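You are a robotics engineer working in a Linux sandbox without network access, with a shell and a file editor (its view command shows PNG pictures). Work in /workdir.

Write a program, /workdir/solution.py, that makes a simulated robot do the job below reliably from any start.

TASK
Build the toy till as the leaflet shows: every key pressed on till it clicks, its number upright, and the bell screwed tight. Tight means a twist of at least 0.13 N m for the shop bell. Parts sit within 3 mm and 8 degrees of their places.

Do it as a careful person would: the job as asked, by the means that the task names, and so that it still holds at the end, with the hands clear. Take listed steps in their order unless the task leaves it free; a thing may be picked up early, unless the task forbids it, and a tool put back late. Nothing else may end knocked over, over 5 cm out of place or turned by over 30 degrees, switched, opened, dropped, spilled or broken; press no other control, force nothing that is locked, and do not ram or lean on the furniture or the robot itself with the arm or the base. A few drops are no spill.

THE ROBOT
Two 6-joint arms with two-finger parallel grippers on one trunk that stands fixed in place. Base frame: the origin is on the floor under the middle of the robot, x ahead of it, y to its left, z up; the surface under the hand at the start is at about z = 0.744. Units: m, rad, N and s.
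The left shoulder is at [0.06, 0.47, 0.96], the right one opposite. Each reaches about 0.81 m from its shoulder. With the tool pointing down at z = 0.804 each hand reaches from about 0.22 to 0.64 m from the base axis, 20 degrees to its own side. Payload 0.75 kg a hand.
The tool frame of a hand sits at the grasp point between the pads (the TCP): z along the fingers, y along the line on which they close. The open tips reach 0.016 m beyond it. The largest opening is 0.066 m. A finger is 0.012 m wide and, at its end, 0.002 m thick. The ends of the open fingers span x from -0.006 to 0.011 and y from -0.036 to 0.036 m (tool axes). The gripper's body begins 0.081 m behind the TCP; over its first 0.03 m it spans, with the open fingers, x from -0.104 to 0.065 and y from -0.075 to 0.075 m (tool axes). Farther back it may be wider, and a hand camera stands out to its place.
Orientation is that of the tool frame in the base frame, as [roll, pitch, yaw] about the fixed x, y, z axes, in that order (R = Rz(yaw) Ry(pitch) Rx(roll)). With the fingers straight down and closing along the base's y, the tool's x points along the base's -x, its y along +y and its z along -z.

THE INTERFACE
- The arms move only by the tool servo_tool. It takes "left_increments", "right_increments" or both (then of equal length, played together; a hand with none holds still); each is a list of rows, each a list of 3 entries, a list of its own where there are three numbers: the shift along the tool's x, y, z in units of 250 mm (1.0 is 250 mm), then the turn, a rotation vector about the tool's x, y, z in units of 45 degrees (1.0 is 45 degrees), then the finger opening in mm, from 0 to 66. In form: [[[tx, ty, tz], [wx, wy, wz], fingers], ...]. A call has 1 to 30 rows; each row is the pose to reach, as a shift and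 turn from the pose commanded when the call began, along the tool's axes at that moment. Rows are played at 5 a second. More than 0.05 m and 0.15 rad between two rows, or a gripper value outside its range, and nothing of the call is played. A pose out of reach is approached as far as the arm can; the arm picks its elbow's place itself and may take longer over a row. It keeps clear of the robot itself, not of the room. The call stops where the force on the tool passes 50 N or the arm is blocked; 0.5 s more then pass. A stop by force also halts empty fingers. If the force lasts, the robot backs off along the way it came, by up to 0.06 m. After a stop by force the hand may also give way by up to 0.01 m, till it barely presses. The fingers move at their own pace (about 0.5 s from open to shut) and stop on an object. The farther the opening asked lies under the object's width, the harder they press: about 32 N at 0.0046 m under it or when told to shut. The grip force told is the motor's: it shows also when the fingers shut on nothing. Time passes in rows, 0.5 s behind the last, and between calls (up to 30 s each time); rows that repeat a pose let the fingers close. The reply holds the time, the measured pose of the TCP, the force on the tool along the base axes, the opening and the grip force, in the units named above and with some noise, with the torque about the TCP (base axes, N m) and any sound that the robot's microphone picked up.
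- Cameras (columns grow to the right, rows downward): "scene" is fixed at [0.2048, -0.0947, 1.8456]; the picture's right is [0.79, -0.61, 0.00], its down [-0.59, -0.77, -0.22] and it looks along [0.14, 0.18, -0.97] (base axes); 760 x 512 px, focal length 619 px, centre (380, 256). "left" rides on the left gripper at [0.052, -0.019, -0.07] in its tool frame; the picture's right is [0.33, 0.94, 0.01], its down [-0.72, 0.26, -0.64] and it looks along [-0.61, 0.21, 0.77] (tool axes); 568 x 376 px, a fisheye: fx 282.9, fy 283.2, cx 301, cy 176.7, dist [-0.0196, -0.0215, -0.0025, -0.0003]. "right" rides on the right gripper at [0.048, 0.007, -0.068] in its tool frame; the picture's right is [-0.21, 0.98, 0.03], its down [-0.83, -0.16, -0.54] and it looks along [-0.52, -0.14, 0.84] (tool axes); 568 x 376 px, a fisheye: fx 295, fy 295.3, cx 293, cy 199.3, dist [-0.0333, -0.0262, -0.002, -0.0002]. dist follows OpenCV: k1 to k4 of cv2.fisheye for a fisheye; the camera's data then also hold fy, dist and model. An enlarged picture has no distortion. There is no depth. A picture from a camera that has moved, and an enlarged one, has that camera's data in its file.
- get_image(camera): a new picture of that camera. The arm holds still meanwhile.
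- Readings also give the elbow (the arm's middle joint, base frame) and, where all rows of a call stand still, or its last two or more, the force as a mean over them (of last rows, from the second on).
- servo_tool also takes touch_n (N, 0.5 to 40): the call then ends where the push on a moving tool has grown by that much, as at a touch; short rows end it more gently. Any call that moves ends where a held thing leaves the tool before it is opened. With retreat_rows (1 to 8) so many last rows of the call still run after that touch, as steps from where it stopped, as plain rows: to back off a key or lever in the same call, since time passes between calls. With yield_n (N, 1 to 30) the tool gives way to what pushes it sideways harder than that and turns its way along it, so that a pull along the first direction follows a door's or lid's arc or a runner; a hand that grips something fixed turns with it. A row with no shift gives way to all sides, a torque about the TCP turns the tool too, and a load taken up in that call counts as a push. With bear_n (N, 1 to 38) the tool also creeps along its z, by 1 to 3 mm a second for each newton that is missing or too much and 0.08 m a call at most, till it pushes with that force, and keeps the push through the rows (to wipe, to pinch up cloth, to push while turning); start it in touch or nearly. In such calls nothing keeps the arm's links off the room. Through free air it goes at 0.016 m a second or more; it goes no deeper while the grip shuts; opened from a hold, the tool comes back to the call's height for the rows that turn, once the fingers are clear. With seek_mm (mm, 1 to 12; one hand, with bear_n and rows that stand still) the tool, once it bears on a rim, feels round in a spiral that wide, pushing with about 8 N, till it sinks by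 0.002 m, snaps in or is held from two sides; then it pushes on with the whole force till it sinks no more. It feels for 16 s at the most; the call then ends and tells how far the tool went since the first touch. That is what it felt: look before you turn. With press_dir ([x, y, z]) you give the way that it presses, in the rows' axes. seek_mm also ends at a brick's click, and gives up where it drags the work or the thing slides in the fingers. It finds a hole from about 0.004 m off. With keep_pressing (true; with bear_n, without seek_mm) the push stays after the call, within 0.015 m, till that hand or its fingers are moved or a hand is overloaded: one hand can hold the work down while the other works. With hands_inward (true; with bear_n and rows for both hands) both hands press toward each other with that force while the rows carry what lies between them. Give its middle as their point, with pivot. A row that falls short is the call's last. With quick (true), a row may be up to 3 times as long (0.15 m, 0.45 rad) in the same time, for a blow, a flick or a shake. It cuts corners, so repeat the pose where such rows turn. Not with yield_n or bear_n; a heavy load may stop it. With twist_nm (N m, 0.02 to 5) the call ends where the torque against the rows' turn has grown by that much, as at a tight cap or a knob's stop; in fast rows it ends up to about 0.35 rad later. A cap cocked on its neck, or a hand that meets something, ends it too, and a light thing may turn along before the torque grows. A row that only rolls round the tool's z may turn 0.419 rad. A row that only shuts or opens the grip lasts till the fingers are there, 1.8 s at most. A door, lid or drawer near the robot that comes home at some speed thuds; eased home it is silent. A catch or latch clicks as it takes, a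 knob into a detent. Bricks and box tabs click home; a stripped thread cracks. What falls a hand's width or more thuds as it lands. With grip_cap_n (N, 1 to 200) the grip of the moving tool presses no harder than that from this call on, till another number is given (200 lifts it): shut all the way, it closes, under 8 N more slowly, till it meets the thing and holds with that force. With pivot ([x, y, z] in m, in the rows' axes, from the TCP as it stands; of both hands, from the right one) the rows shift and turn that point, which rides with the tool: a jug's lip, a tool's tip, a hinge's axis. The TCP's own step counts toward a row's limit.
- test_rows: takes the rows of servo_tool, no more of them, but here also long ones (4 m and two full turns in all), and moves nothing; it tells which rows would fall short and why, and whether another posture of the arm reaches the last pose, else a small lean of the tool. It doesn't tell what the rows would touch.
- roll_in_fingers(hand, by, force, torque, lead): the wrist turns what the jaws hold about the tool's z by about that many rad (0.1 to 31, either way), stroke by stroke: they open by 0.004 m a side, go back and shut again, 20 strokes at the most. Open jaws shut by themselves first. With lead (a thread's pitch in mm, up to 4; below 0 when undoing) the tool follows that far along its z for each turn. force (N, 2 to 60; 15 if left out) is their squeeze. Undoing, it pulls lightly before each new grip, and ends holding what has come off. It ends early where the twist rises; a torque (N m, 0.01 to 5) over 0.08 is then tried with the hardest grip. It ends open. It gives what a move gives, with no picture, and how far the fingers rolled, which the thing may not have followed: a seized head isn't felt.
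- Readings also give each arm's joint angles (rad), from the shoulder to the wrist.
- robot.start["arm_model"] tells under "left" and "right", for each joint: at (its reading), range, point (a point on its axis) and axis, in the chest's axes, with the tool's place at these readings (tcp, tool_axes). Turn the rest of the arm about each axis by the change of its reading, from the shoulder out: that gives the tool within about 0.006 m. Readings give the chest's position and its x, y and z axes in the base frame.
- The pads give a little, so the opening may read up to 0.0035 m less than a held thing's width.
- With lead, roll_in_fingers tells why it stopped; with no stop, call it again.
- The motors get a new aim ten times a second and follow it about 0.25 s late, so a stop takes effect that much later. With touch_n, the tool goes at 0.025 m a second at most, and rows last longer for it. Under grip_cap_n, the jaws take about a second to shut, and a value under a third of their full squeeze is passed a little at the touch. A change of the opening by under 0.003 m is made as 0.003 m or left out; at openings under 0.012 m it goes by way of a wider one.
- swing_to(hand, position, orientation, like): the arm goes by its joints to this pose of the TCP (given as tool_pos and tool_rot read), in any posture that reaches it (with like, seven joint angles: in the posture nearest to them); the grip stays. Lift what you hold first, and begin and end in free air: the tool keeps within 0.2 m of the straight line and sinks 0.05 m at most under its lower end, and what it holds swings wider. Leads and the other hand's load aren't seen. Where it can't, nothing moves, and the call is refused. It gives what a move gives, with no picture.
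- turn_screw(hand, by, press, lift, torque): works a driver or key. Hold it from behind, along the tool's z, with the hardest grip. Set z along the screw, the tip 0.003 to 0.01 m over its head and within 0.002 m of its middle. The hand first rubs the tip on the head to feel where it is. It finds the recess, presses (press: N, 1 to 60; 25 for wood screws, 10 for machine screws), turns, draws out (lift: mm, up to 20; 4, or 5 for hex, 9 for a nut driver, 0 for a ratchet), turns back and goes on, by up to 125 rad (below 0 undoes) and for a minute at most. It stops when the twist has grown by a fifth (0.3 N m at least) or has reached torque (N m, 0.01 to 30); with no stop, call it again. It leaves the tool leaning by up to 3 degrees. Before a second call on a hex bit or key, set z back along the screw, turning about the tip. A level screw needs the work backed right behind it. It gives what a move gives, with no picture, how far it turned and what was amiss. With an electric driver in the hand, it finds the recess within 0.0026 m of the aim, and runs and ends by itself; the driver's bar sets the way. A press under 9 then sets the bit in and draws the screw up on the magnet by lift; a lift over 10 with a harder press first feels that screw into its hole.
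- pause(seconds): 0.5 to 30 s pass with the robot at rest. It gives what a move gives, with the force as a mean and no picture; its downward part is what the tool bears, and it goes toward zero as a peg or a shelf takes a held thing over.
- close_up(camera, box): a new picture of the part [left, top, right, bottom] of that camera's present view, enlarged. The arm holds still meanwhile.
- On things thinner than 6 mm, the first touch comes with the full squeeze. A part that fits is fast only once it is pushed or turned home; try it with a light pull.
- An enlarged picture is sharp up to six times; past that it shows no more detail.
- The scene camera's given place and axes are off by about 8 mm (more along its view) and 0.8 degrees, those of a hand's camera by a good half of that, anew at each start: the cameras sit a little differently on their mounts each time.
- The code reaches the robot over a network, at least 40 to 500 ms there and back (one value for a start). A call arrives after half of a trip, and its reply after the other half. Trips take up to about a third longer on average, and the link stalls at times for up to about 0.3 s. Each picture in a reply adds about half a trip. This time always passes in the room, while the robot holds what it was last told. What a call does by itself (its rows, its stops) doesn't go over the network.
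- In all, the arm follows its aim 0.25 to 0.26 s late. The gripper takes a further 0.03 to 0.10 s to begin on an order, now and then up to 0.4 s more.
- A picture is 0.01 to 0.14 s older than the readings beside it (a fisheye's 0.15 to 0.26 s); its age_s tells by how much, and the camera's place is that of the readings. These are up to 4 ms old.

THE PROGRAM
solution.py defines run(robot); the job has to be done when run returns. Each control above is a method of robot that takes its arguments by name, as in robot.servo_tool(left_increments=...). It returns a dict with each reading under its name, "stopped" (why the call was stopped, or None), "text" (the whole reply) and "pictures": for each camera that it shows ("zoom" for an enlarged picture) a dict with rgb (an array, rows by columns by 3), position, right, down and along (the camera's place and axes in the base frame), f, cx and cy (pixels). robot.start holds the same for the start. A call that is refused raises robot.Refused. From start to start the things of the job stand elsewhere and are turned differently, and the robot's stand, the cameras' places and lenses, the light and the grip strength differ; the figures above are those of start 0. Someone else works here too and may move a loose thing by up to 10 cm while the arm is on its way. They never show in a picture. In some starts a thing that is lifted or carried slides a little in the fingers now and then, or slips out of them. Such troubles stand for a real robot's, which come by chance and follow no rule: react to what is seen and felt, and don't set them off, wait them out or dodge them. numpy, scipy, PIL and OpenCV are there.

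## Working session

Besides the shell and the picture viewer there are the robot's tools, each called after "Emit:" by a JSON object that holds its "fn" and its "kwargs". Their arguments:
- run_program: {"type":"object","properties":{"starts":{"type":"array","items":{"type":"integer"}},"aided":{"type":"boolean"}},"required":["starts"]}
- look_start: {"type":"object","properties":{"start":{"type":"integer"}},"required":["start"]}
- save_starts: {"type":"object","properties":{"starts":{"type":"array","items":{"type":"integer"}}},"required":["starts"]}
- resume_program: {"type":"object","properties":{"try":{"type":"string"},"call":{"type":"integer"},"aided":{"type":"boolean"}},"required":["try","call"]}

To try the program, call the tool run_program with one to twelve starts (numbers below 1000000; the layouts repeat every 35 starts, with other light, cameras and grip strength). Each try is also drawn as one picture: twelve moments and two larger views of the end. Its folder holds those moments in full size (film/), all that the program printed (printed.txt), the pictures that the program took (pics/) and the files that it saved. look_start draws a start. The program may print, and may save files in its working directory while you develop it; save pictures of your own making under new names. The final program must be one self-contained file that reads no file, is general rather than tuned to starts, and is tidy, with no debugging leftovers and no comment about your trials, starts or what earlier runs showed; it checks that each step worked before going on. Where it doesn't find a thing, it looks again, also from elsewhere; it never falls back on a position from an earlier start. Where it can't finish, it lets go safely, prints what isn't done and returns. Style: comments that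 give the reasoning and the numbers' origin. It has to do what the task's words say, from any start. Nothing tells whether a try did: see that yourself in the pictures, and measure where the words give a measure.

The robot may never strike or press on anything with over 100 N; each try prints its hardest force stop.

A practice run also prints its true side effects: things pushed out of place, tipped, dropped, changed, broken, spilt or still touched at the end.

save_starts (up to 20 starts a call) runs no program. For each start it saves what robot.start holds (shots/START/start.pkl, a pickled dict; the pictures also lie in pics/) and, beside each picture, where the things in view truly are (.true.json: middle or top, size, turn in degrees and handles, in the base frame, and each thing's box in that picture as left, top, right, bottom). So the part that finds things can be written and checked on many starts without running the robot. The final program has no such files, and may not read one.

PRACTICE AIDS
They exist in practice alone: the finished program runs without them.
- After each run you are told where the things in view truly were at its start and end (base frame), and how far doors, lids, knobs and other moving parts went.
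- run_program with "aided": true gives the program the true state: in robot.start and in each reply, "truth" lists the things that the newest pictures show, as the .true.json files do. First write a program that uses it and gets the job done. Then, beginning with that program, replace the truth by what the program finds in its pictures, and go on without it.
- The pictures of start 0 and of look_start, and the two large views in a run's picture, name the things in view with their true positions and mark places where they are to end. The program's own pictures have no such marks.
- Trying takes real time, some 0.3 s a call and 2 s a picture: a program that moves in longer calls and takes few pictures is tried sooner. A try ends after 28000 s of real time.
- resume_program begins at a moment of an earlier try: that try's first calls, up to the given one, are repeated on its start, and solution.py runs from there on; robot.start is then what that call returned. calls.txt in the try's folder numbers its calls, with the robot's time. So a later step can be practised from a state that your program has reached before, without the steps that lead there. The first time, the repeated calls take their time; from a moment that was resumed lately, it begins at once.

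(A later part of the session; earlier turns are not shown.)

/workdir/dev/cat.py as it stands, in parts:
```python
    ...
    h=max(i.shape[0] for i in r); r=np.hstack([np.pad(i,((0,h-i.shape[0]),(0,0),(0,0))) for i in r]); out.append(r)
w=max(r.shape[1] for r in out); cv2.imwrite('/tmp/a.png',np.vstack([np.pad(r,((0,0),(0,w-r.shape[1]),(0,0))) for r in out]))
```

View /workdir/runs/050_start213/film.png

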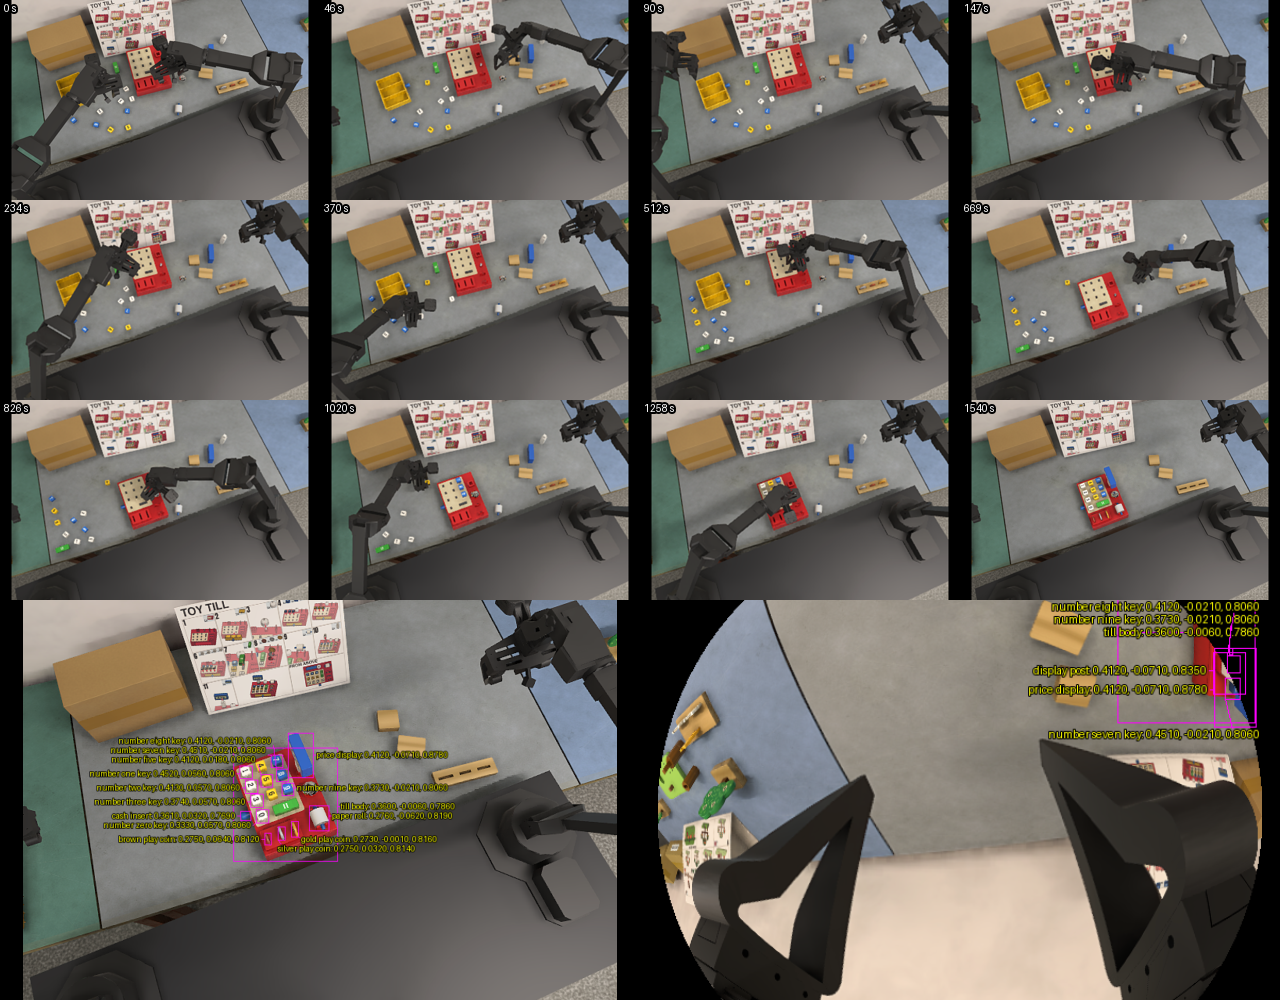

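```bash
cd /workdir && head -c 600 runs/050_start213/calls.txt; echo; grep -n -i -E "stop|left the|slip|thud|crack" runs/050_start21*/calls.txt | cut -c1-230 | head -40
cat > dev/ends.py <<'EOF'
import sys,glob,cv2,numpy as np
ims=[]
for d in sorted(glob.glob(f'/workdir/runs/{sys.argv[1]}*')):
    f=sorted(glob.glob(d+'/film/*.png'))[-1]; im=cv2.imread(f)
    h=cv2.cvtColor(im,cv2.COLOR_BGR2HSV); red=((h[...,0]<6)|(h[...,0]>172))&(h[...,1]>150)&(h[...,2]>70)
    s=cv2.blur(np.float32(red),(70,70)); y,x=np.unravel_index(s.argmax(),s.shape)
    c=cv2.getRectSubPix(im,(190,190),(float(x)-8,float(y)-12)); c=cv2.resize(c,(400,400),interpolation=cv2.INTER_CUBIC)
    cv2.putText(c,d.split('/')[-1],(4,16),0,0.55,(0,255,255),1); ims.append(c)
while len(ims)%4: ims.append(ims[0]*0)
cv2.imwrite('/tmp/a.png',np.vstack([np.hstack(ims[i:i+4]) for i in range(0,len(ims),4)]))
EOF
python3 dev/ends.py 050_
```

```text
1 1.9 s swing_to
2 3.7 s swing_to
3 5.5 s swing_to
4 5.6 s close_up
5 8.5 s servo_tool
6 8.6 s close_up
7 8.9 s close_up
8 11.1 s servo_tool
9 11.2 s close_up
10 11.9 s close_up
11 13.3 s servo_tool
12 14.5 s servo_tool
13 16.1 s servo_tool
14 16.2 s close_up
15 17.0 s close_up
16 18.4 s servo_tool
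17 19.9 s servo_tool
18 20.0 s close_up
19 22.4 s servo_tool
20 22.6 s close_up
21 24.6 s servo_tool
22 26.2 s servo_tool
23 26.3 s close_up
24 28.5 s servo_tool
25 28.6 s close_up
26 30.4 s servo_tool
27 32.2 s servo_tool
28 33.9 s swing_to
29 34.0 s close_up
30 35.7 s swing_to
31 35.8 s close_up
3
```

View /tmp/a.png

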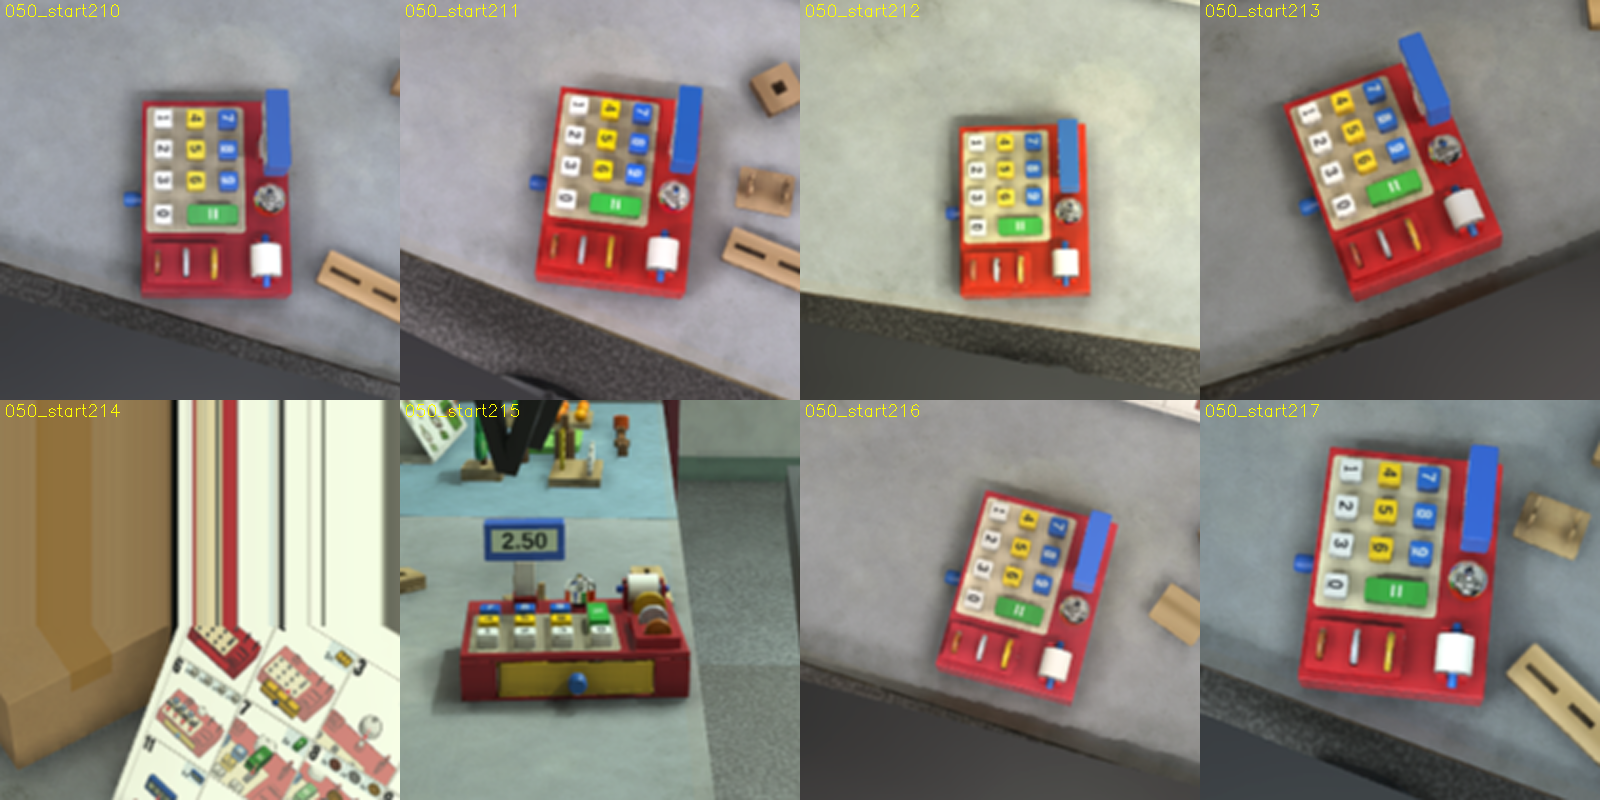

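View /workdir/runs/050_start214/film.png

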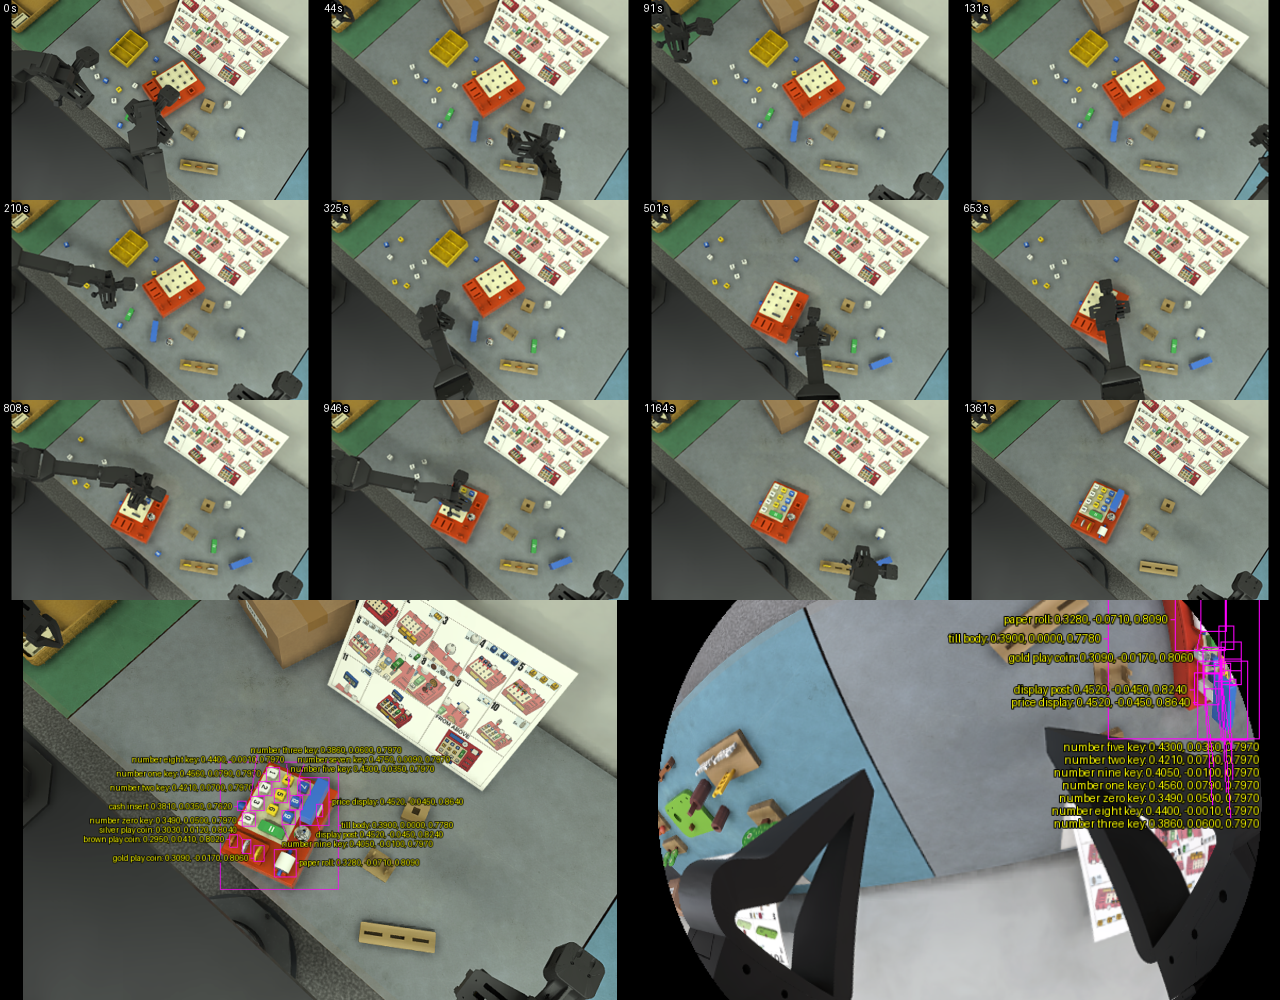

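Emit:
{"fn": "run_program", "kwargs": {"starts": [218,219,220,221,222,223,224,225]}}

```text
start 218: the program ran to its end; ended at 1632 s after 1103 calls; force stops 0; side effects: none; picture: runs/051_start218/film.png
truly, at the start (base frame, m): till body middle [0.598, -0.096, 0.783], turned -69.0 degrees; cash insert middle [0.577, 0.301, 0.76], turned -165.0 degrees; display post middle [0.38, -0.157, 0.777], turned 24.0 degrees; price display middle [0.328, -0.277, 0.763], turned 108.0 degrees; paper roll middle [0.612, -0.407, 0.758], turned 0.0 degrees; gold play coin middle [0.42, -0.418, 0.764], turned -76.0 degrees; silver play coin middle [0.395, -0.32, 0.762], turned -76.0 degrees; brown play coin middle [0.408, -0.37, 0.76], turned 104.0 degrees; number five key middle [0.308, 0.069, 0.75], turned 85.0 degrees; number seven key middle [0.466, 0.205, 0.75], turned -82.0 degrees; number two key middle [0.428, 0.007, 0.75], turned -4.0 degrees; number nine key middle [0.322, 0.167, 0.75], turned -89.0 degrees; number one key middle [0.394, 0.069, 0.75], turned 62.0 degrees; number zero key middle [0.46, 0.312, 0.75], turned 95.0 degrees; number eight key middle [0.478, 0.099, 0.75], turned -157.0 degrees; number three key middle [0.437, -0.074, 0.75], turned 16.0 degrees
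truly, at the end (base frame, m): till body middle [0.412, -0.024, 0.783], turned -150.0 degrees; cash insert middle [0.392, 0.008, 0.766], turned -150.0 degrees; display post middle [0.488, -0.054, 0.832], turned 120.0 degrees; price display middle [0.488, -0.054, 0.875], turned -150.0 degrees; paper roll middle [0.367, -0.115, 0.817], turned 30.0 degrees; gold play coin middle [0.335, -0.064, 0.814], turned 30.0 degrees; silver play coin middle [0.318, -0.036, 0.811], turned 30.0 degrees; brown play coin middle [0.303, -0.008, 0.809], turned -150.0 degrees; number five key middle [0.445, 0.022, 0.803], turned -150.0 degrees; number seven key middle [0.497, 0.008, 0.803], turned -150.0 degrees; number two key middle [0.425, 0.055, 0.803], turned -150.0 degrees; number nine key middle [0.431, -0.031, 0.803], turned -150.0 degrees; number one key middle [0.459, 0.075, 0.803], turned -150.0 degrees; number zero key middle [0.357, 0.016, 0.803], turned -150.0 degrees; number eight key middle [0.464, -0.012, 0.803], turned -150.0 degrees; number three key middle [0.392, 0.036, 0.803], turned -150.0 degrees
bell: tightened with 0.25 N m
The till is built.

start 219: the program ran to its end; ended at 1894 s after 1059 calls; force stops 0; side effects: none; picture: runs/051_start219/film.png
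truly, at the start (base frame, m): till body middle [0.515, -0.025, 0.787], turned -77.0 degrees; cash insert middle [0.552, 0.22, 0.764], turned -134.0 degrees; display post middle [0.704, -0.167, 0.781], turned -95.0 degrees; price display middle [0.382, -0.33, 0.767], turned -68.0 degrees; paper roll middle [0.56, -0.491, 0.763], turned -84.0 degrees; gold play coin middle [0.448, -0.229, 0.768], turned 103.0 degrees; silver play coin middle [0.47, -0.321, 0.766], turned 103.0 degrees; brown play coin middle [0.459, -0.276, 0.764], turned 103.0 degrees; number five key middle [0.308, 0.219, 0.755], turned -26.0 degrees; number seven key middle [0.368, 0.327, 0.755], turned 50.0 degrees; number two key middle [0.385, 0.281, 0.755], turned -103.0 degrees; number nine key middle [0.338, 0.066, 0.755], turned -158.0 degrees; number one key middle [0.291, 0.357, 0.755], turned 6.0 degrees; number zero key middle [0.331, 0.127, 0.755], turned 173.0 degrees; number eight key middle [0.567, 0.43, 0.755], turned 167.0 degrees; number three key middle [0.369, -0.017, 0.755], turned -149.0 degrees
truly, at the end (base frame, m): till body middle [0.411, 0.004, 0.787], turned -165.0 degrees; cash insert middle [0.402, 0.038, 0.77], turned -165.0 degrees; display post middle [0.473, -0.042, 0.832], turned -75.0 degrees; price display middle [0.473, -0.043, 0.872], turned -165.0 degrees; paper roll middle [0.35, -0.067, 0.818], turned 16.0 degrees; gold play coin middle [0.331, -0.014, 0.815], turned -165.0 degrees; silver play coin middle [0.325, 0.015, 0.813], turned -165.0 degrees; brown play coin middle [0.316, 0.044, 0.811], turned -165.0 degrees; number five key middle [0.452, 0.038, 0.805], turned -164.0 degrees; number seven key middle [0.496, 0.012, 0.805], turned -165.0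 degrees; number two key middle [0.442, 0.073, 0.805], turned -165.0 degrees; number nine key middle [0.426, -0.007, 0.805], turned -165.0 degrees; number one key middle [0.477, 0.082, 0.805], turned -165.0 degrees; number zero key middle [0.37, 0.053, 0.805], turned -165.0 degrees; number eight key middle [0.461, 0.003, 0.805], turned -165.0 degrees; number three key middle [0.407, 0.063, 0.805], turned -165.0 degrees
bell: tightened with 0.24 N m
The till is built.

start 220: the program ran to its end; ended at 1439 s after 1015 calls; force stops 0; side effects: none; picture: runs/051_start220/film.png
truly, at the start (base frame, m): till body middle [0.503, -0.028, 0.782], turned -98.0 degrees; cash insert middle [0.561, 0.382, 0.759], turned 179.0 degrees; display post middle [0.562, -0.427, 0.775], turned 77.0 degrees; price display middle [0.547, -0.326, 0.762], turned -90.0 degrees; paper roll middle [0.363, -0.199, 0.758], turned 59.0 degrees; gold play coin middle [0.447, -0.408, 0.763], turned 109.0 degrees; silver play coin middle [0.416, -0.317, 0.761], turned 109.0 degrees; brown play coin middle [0.432, -0.363, 0.759], turned 109.0 degrees; number five key middle [0.371, 0.174, 0.749], turned -80.0 degrees; number seven key middle [0.294, 0.268, 0.749], turned 107.0 degrees; number two key middle [0.3, 0.039, 0.749], turned -156.0 degrees; number nine key middle [0.351, -0.01, 0.749], turned -160.0 degrees; number one key middle [0.308, 0.425, 0.749], turned 26.0 degrees; number zero key middle [0.323, 0.138, 0.749], turned 89.0 degrees; number eight key middle [0.658, 0.085, 0.749], turned -166.0 degrees; number three key middle [0.339, -0.083, 0.749], turned -151.0 degrees
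truly, at the end (base frame, m): till body middle [0.392, -0.007, 0.782], turned -167.0 degrees; cash insert middle [0.385, 0.029, 0.765], turned -167.0 degrees; display post middle [0.454, -0.056, 0.828], turned 103.0 degrees; price display middle [0.454, -0.056, 0.869], turned -168.0 degrees; paper roll middle [0.326, -0.077, 0.813], turned 13.0 degrees; silver play coin middle [0.303, 0.009, 0.808], turned -168.0 degrees; brown play coin middle [0.298, 0.04, 0.806], turned 12.0 degrees; number five key middle [0.435, 0.026, 0.801], turned -167.0 degrees; number seven key middle [0.48, -0.002, 0.801], turned -168.0 degrees; number two key middle [0.427, 0.062, 0.801], turned -167.0 degrees; number nine key middle [0.407, -0.018, 0.801], turned -168.0 degrees; number one key middle [0.463, 0.07, 0.801], turned -167.0 degrees; number zero key middle [0.353, 0.046, 0.801], turned -167.0 degrees; number eight key middle [0.443, -0.01, 0.801], turned -168.0 degrees; number three key middle [0.391, 0.054, 0.801], turned -168.0 degrees; number six key middle [0.399, 0.018, 0.801], turned -167.0 degrees
bell: tightened with 0.23 N m
the fingers shut to 24.8 mm on the key 8
the fingers shut to 24.6 mm on the key 8
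the fingers shut to 24.3 mm on the key 8
The till is built.

start 221: the program ran to its end; ended at 1615 s after 1005 calls; force stops 0; side effects: none; picture: runs/051_start221/film.png
truly, at the start (base frame, m): till body middle [0.498, 0.026, 0.778], turned 22.0 degrees; cash insert middle [0.441, 0.324, 0.755], turned -77.0 degrees; display post middle [0.517, -0.231, 0.772], turned -7.0 degrees; price display middle [0.355, -0.379, 0.758], turned 136.0 degrees; paper roll middle [0.298, -0.048, 0.754], turned -12.0 degrees; gold play coin middle [0.386, -0.284, 0.759], turned -68.0 degrees; silver play coin middle [0.35, -0.192, 0.757], turned -68.0 degrees; brown play coin middle [0.369, -0.239, 0.755], turned 112.0 degrees; number five key middle [0.292, 0.423, 0.745], turned 35.0 degrees; number seven key middle [0.412, 0.131, 0.745], turned -90.0 degrees; number two key middle [0.425, 0.509, 0.745], turned 9.0 degrees; number nine key middle [0.344, 0.36, 0.745], turned -64.0 degrees; number one key middle [0.302, 0.213, 0.745], turned -46.0 degrees; number zero key middle [0.364, 0.109, 0.745], turned -14.0 degrees; number eight key middle [0.287, 0.011, 0.745], turned 152.0 degrees; number three key middle [0.494, 0.463, 0.745], turned 102.0 degrees
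truly, at the end (base frame, m): till body middle [0.362, 0.012, 0.778], turned 179.0 degrees; cash insert middle [0.364, 0.05, 0.762], turned 179.0 degrees; display post middle [0.411, -0.051, 0.826], turned -91.0 degrees; price display middle [0.411, -0.051, 0.868], turned 179.0 degrees; paper roll middle [0.278, -0.041, 0.811], turned 179.0 degrees; gold play coin middle [0.277, 0.018, 0.808], turned -2.0 degrees; silver play coin middle [0.279, 0.05, 0.806], turned -1.0 degrees; brown play coin middle [0.279, 0.081, 0.804], turned 178.0 degrees; number five key middle [0.413, 0.034, 0.798], turned 179.0 degrees; number seven key middle [0.45, -0.004, 0.798], turned 179.0 degrees; number two key middle [0.413, 0.072, 0.798], turned 179.0 degrees; number nine key middle [0.374, -0.003, 0.798], turned 178.0 degrees; number one key middle [0.451, 0.071, 0.798], turned 179.0 degrees; number zero key middle [0.336, 0.074, 0.798], turned 179.0 degrees; number eight key middle [0.412, -0.003, 0.798], turned 179.0 degrees; number three key middle [0.376, 0.073, 0.798], turned 179.0 degrees
the left arm was stopped: stopped in row 5 (left hand): the held thing left the tool; the commanded pose is now the measured one
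bell: tightened with 0.20 N m
The till is built.

start 222: the program ran to its end; ended at 1658 s after 1108 calls; force stops 0; side effects: none; picture: runs/051_start222/film.png
truly, at the start (base frame, m): till body middle [0.493, -0.055, 0.784], turned -97.0 degrees; cash insert middle [0.433, 0.225, 0.761], turned -175.0 degrees; display post middle [0.229, -0.197, 0.778], turned 17.0 degrees; price display middle [0.541, -0.34, 0.764], turned 121.0 degrees; paper roll middle [0.248, 0.033, 0.76], turned -176.0 degrees; gold play coin middle [0.309, -0.261, 0.765], turned 83.0 degrees; silver play coin middle [0.297, -0.359, 0.763], turned 83.0 degrees; brown play coin middle [0.303, -0.311, 0.761], turned -94.0 degrees; number five key middle [0.344, 0.081, 0.751], turned 13.0 degrees; number seven key middle [0.569, 0.233, 0.751], turned -13.0 degrees; number two key middle [0.334, -0.072, 0.751], turned -170.0 degrees; number nine key middle [0.605, 0.307, 0.751], turned -159.0 degrees; number one key middle [0.238, -0.025, 0.751], turned -144.0 degrees; number zero key middle [0.229, -0.101, 0.751], turned 171.0 degrees; number eight key middle [0.338, 0.36, 0.751], turned -91.0 degrees; number three key middle [0.418, 0.108, 0.751], turned -32.0 degrees
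truly, at the end (base frame, m): till body middle [0.375, 0.015, 0.784], turned -165.0 degrees; cash insert middle [0.366, 0.052, 0.767], turned -165.0 degrees; display post middle [0.44, -0.033, 0.832], turned -75.0 degrees; price display middle [0.439, -0.033, 0.874], turned -165.0 degrees; paper roll middle [0.307, -0.059, 0.817], turned -165.0 degrees; gold play coin middle [0.29, -0.002, 0.814], turned -166.0 degrees; silver play coin middle [0.283, 0.029, 0.812], turned -166.0 degrees; brown play coin middle [0.275, 0.06, 0.81], turned 15.0 degrees; number five key middle [0.418, 0.051, 0.804], turned -165.0 degrees; number seven key middle [0.465, 0.024, 0.804], turned -165.0 degrees; number two key middle [0.408, 0.088, 0.804], turned -165.0 degrees; number nine key middle [0.391, 0.004, 0.804], turned -165.0 degrees; number one key middle [0.445, 0.097, 0.804], turned -165.0 degrees; number zero key middle [0.332, 0.068, 0.804], turned -165.0 degrees; number eight key middle [0.428, 0.014, 0.804], turned -166.0 degrees; number three key middle [0.371, 0.078, 0.804], turned -165.0 degrees
bell: tightened with 0.30 N m
The till is built.

start 223: the program ran to its end; ended at 1667 s after 943 calls; force stops 1, the hardest at 50 N; side effects: till bench carton was pushed out of place; picture: runs/051_start223/film.png
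truly, at the start (base frame, m): till body middle [0.532, -0.012, 0.776], turned 98.0 degrees; cash insert middle [0.557, 0.322, 0.752], turned -65.0 degrees; display post middle [0.619, -0.271, 0.769], turned -12.0 degrees; price display middle [0.38, -0.153, 0.756], turned -38.0 degrees; paper roll middle [0.351, -0.017, 0.751], turned 26.0 degrees; gold play coin middle [0.331, -0.272, 0.756], turned 93.0 degrees; silver play coin middle [0.336, -0.373, 0.754], turned 93.0 degrees; brown play coin middle [0.334, -0.324, 0.752], turned 93.0 degrees; number five key middle [0.259, 0.219, 0.742], turned -158.0 degrees; number seven key middle [0.57, 0.166, 0.742], turned -130.0 degrees; number two key middle [0.306, 0.062, 0.742], turned 40.0 degrees; number nine key middle [0.401, 0.348, 0.742], turned 16.0 degrees; number one key middle [0.254, 0.376, 0.742], turned 138.0 degrees; number zero key middle [0.424, 0.223, 0.742], turned -72.0 degrees; number eight key middle [0.293, 0.242, 0.742], turned 93.0 degrees; number three key middle [0.353, 0.286, 0.742], turned -94.0 degrees
truly, at the end (base frame, m): till body middle [0.374, 0.014, 0.776], turned -165.0 degrees; cash insert middle [0.366, 0.051, 0.759], turned -165.0 degrees; display post middle [0.44, -0.035, 0.824], turned 15.0 degrees; price display middle [0.44, -0.035, 0.867], turned -165.0 degrees; paper roll middle [0.307, -0.061, 0.809], turned -165.0 degrees; gold play coin middle [0.291, -0.003, 0.806], turned -166.0 degrees; silver play coin middle [0.283, 0.028, 0.804], turned -165.0 degrees; brown play coin middle [0.274, 0.059, 0.802], turned -165.0 degrees; number five key middle [0.418, 0.05, 0.796], turned -165.0 degrees; number seven key middle [0.465, 0.022, 0.796], turned -165.0 degrees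; number two key middle [0.408, 0.087, 0.796], turned -165.0 degrees; number nine key middle [0.39, 0.003, 0.796], turned -165.0 degrees; number one key middle [0.446, 0.097, 0.796], turned -165.0 degrees; number zero key middle [0.331, 0.067, 0.796], turned -165.0 degrees; number eight key middle [0.428, 0.012, 0.796], turned -165.0 degrees; number three key middle [0.371, 0.077, 0.796], turned -165.0 degrees
bell: tightened with 0.21 N m
The till is built.

start 224: the program ran to its end; ended at 1371 s after 1017 calls; force stops 0; side effects: none; picture: runs/051_start224/film.png
truly, at the start (base frame, m): till body middle [0.554, -0.013, 0.779], turned -83.0 degrees; cash insert middle [0.523, 0.238, 0.757], turned 171.0 degrees; display post middle [0.457, -0.386, 0.773], turned -26.0 degrees; price display middle [0.327, -0.317, 0.76], turned -118.0 degrees; paper roll middle [0.391, -0.076, 0.756], turned -48.0 degrees; gold play coin middle [0.387, -0.221, 0.761], turned 90.0 degrees; silver play coin middle [0.392, -0.314, 0.759], turned 93.0 degrees; brown play coin middle [0.39, -0.268, 0.757], turned 93.0 degrees; number five key middle [0.248, 0.411, 0.748], turned -16.0 degrees; number seven key middle [0.352, 0.032, 0.748], turned -22.0 degrees; number two key middle [0.366, 0.339, 0.748], turned -4.0 degrees; number nine key middle [0.29, 0.232, 0.748], turned -76.0 degrees; number one key middle [0.421, 0.028, 0.748], turned -35.0 degrees; number zero key middle [0.536, 0.124, 0.748], turned 61.0 degrees; number eight key middle [0.268, 0.112, 0.748], turned -140.0 degrees; number three key middle [0.459, 0.447, 0.748], turned 145.0 degrees
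truly, at the end (base frame, m): till body middle [0.374, -0.028, 0.779], turned -166.0 degrees; cash insert middle [0.366, 0.006, 0.763], turned -166.0 degrees; display post middle [0.434, -0.074, 0.823], turned 14.0 degrees; price display middle [0.434, -0.074, 0.863], turned -166.0 degrees; paper roll middle [0.313, -0.096, 0.809], turned -166.0 degrees; gold play coin middle [0.295, -0.044, 0.806], turned -166.0 degrees; silver play coin middle [0.289, -0.015, 0.804], turned -166.0 degrees; brown play coin middle [0.282, 0.014, 0.803], turned 14.0 degrees; number five key middle [0.415, 0.004, 0.797], turned -166.0 degrees; number seven key middle [0.458, -0.021, 0.797], turned -166.0 degrees; number two key middle [0.406, 0.039, 0.797], turned -166.0 degrees; number nine key middle [0.389, -0.039, 0.797], turned -166.0 degrees; number one key middle [0.44, 0.047, 0.797], turned -166.0 degrees; number zero key middle [0.335, 0.021, 0.797], turned -166.0 degrees; number eight key middle [0.423, -0.03, 0.797], turned -166.0 degrees; number three key middle [0.372, 0.03, 0.797], turned -166.0 degrees
bell: tightened with 0.24 N m
The till is built.

start 225: the program ran to its end; ended at 1303 s after 991 calls; force stops 0; side effects: none; picture: runs/051_start225/film.png
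truly, at the start (base frame, m): till body middle [0.538, -0.064, 0.77], turned -112.0 degrees; cash insert middle [0.595, 0.354, 0.749], turned -6.0 degrees; display post middle [0.685, 0.13, 0.764], turned -42.0 degrees; price display middle [0.746, -0.362, 0.752], turned -41.0 degrees; paper roll middle [0.437, -0.243, 0.748], turned 163.0 degrees; gold play coin middle [0.438, -0.432, 0.753], turned 78.0 degrees; silver play coin middle [0.456, -0.345, 0.751], turned 78.0 degrees; brown play coin middle [0.447, -0.389, 0.749], turned 78.0 degrees; number five key middle [0.324, 0.007, 0.741], turned -133.0 degrees; number seven key middle [0.406, 0.366, 0.741], turned -31.0 degrees; number two key middle [0.435, 0.241, 0.741], turned -71.0 degrees; number nine key middle [0.401, 0.212, 0.741], turned 80.0 degrees; number one key middle [0.425, 0.02, 0.741], turned 128.0 degrees; number zero key middle [0.586, 0.125, 0.741], turned 141.0 degrees; number eight key middle [0.39, 0.054, 0.741], turned 18.0 degrees; number three key middle [0.655, 0.207, 0.741], turned -116.0 degrees
truly, at the end (base frame, m): till body middle [0.391, 0.007, 0.77], turned -165.0 degrees; cash insert middle [0.383, 0.039, 0.755], turned -166.0 degrees; display post middle [0.448, -0.037, 0.812], turned -76.0 degrees; price display middle [0.448, -0.037, 0.85], turned -165.0 degrees; paper roll middle [0.332, -0.059, 0.799], turned -165.0 degrees; gold play coin middle [0.318, -0.008, 0.796], turned -166.0 degrees; silver play coin middle [0.309, 0.019, 0.794], turned -166.0 degrees; brown play coin middle [0.304, 0.046, 0.793], turned -165.0 degrees; number five key middle [0.429, 0.038, 0.788], turned -165.0 degrees; number seven key middle [0.47, 0.014, 0.788], turned -166.0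 degrees; number two key middle [0.421, 0.071, 0.788], turned -166.0 degrees; number nine key middle [0.405, -0.003, 0.787], turned -166.0 degrees; number one key middle [0.453, 0.079, 0.788], turned -165.0 degrees; number zero key middle [0.353, 0.053, 0.788], turned -165.0 degrees; number eight key middle [0.437, 0.005, 0.788], turned -166.0 degrees; number three key middle [0.388, 0.062, 0.788], turned -165.0 degrees
bell: tightened with 0.21 N m
The till is built.
```

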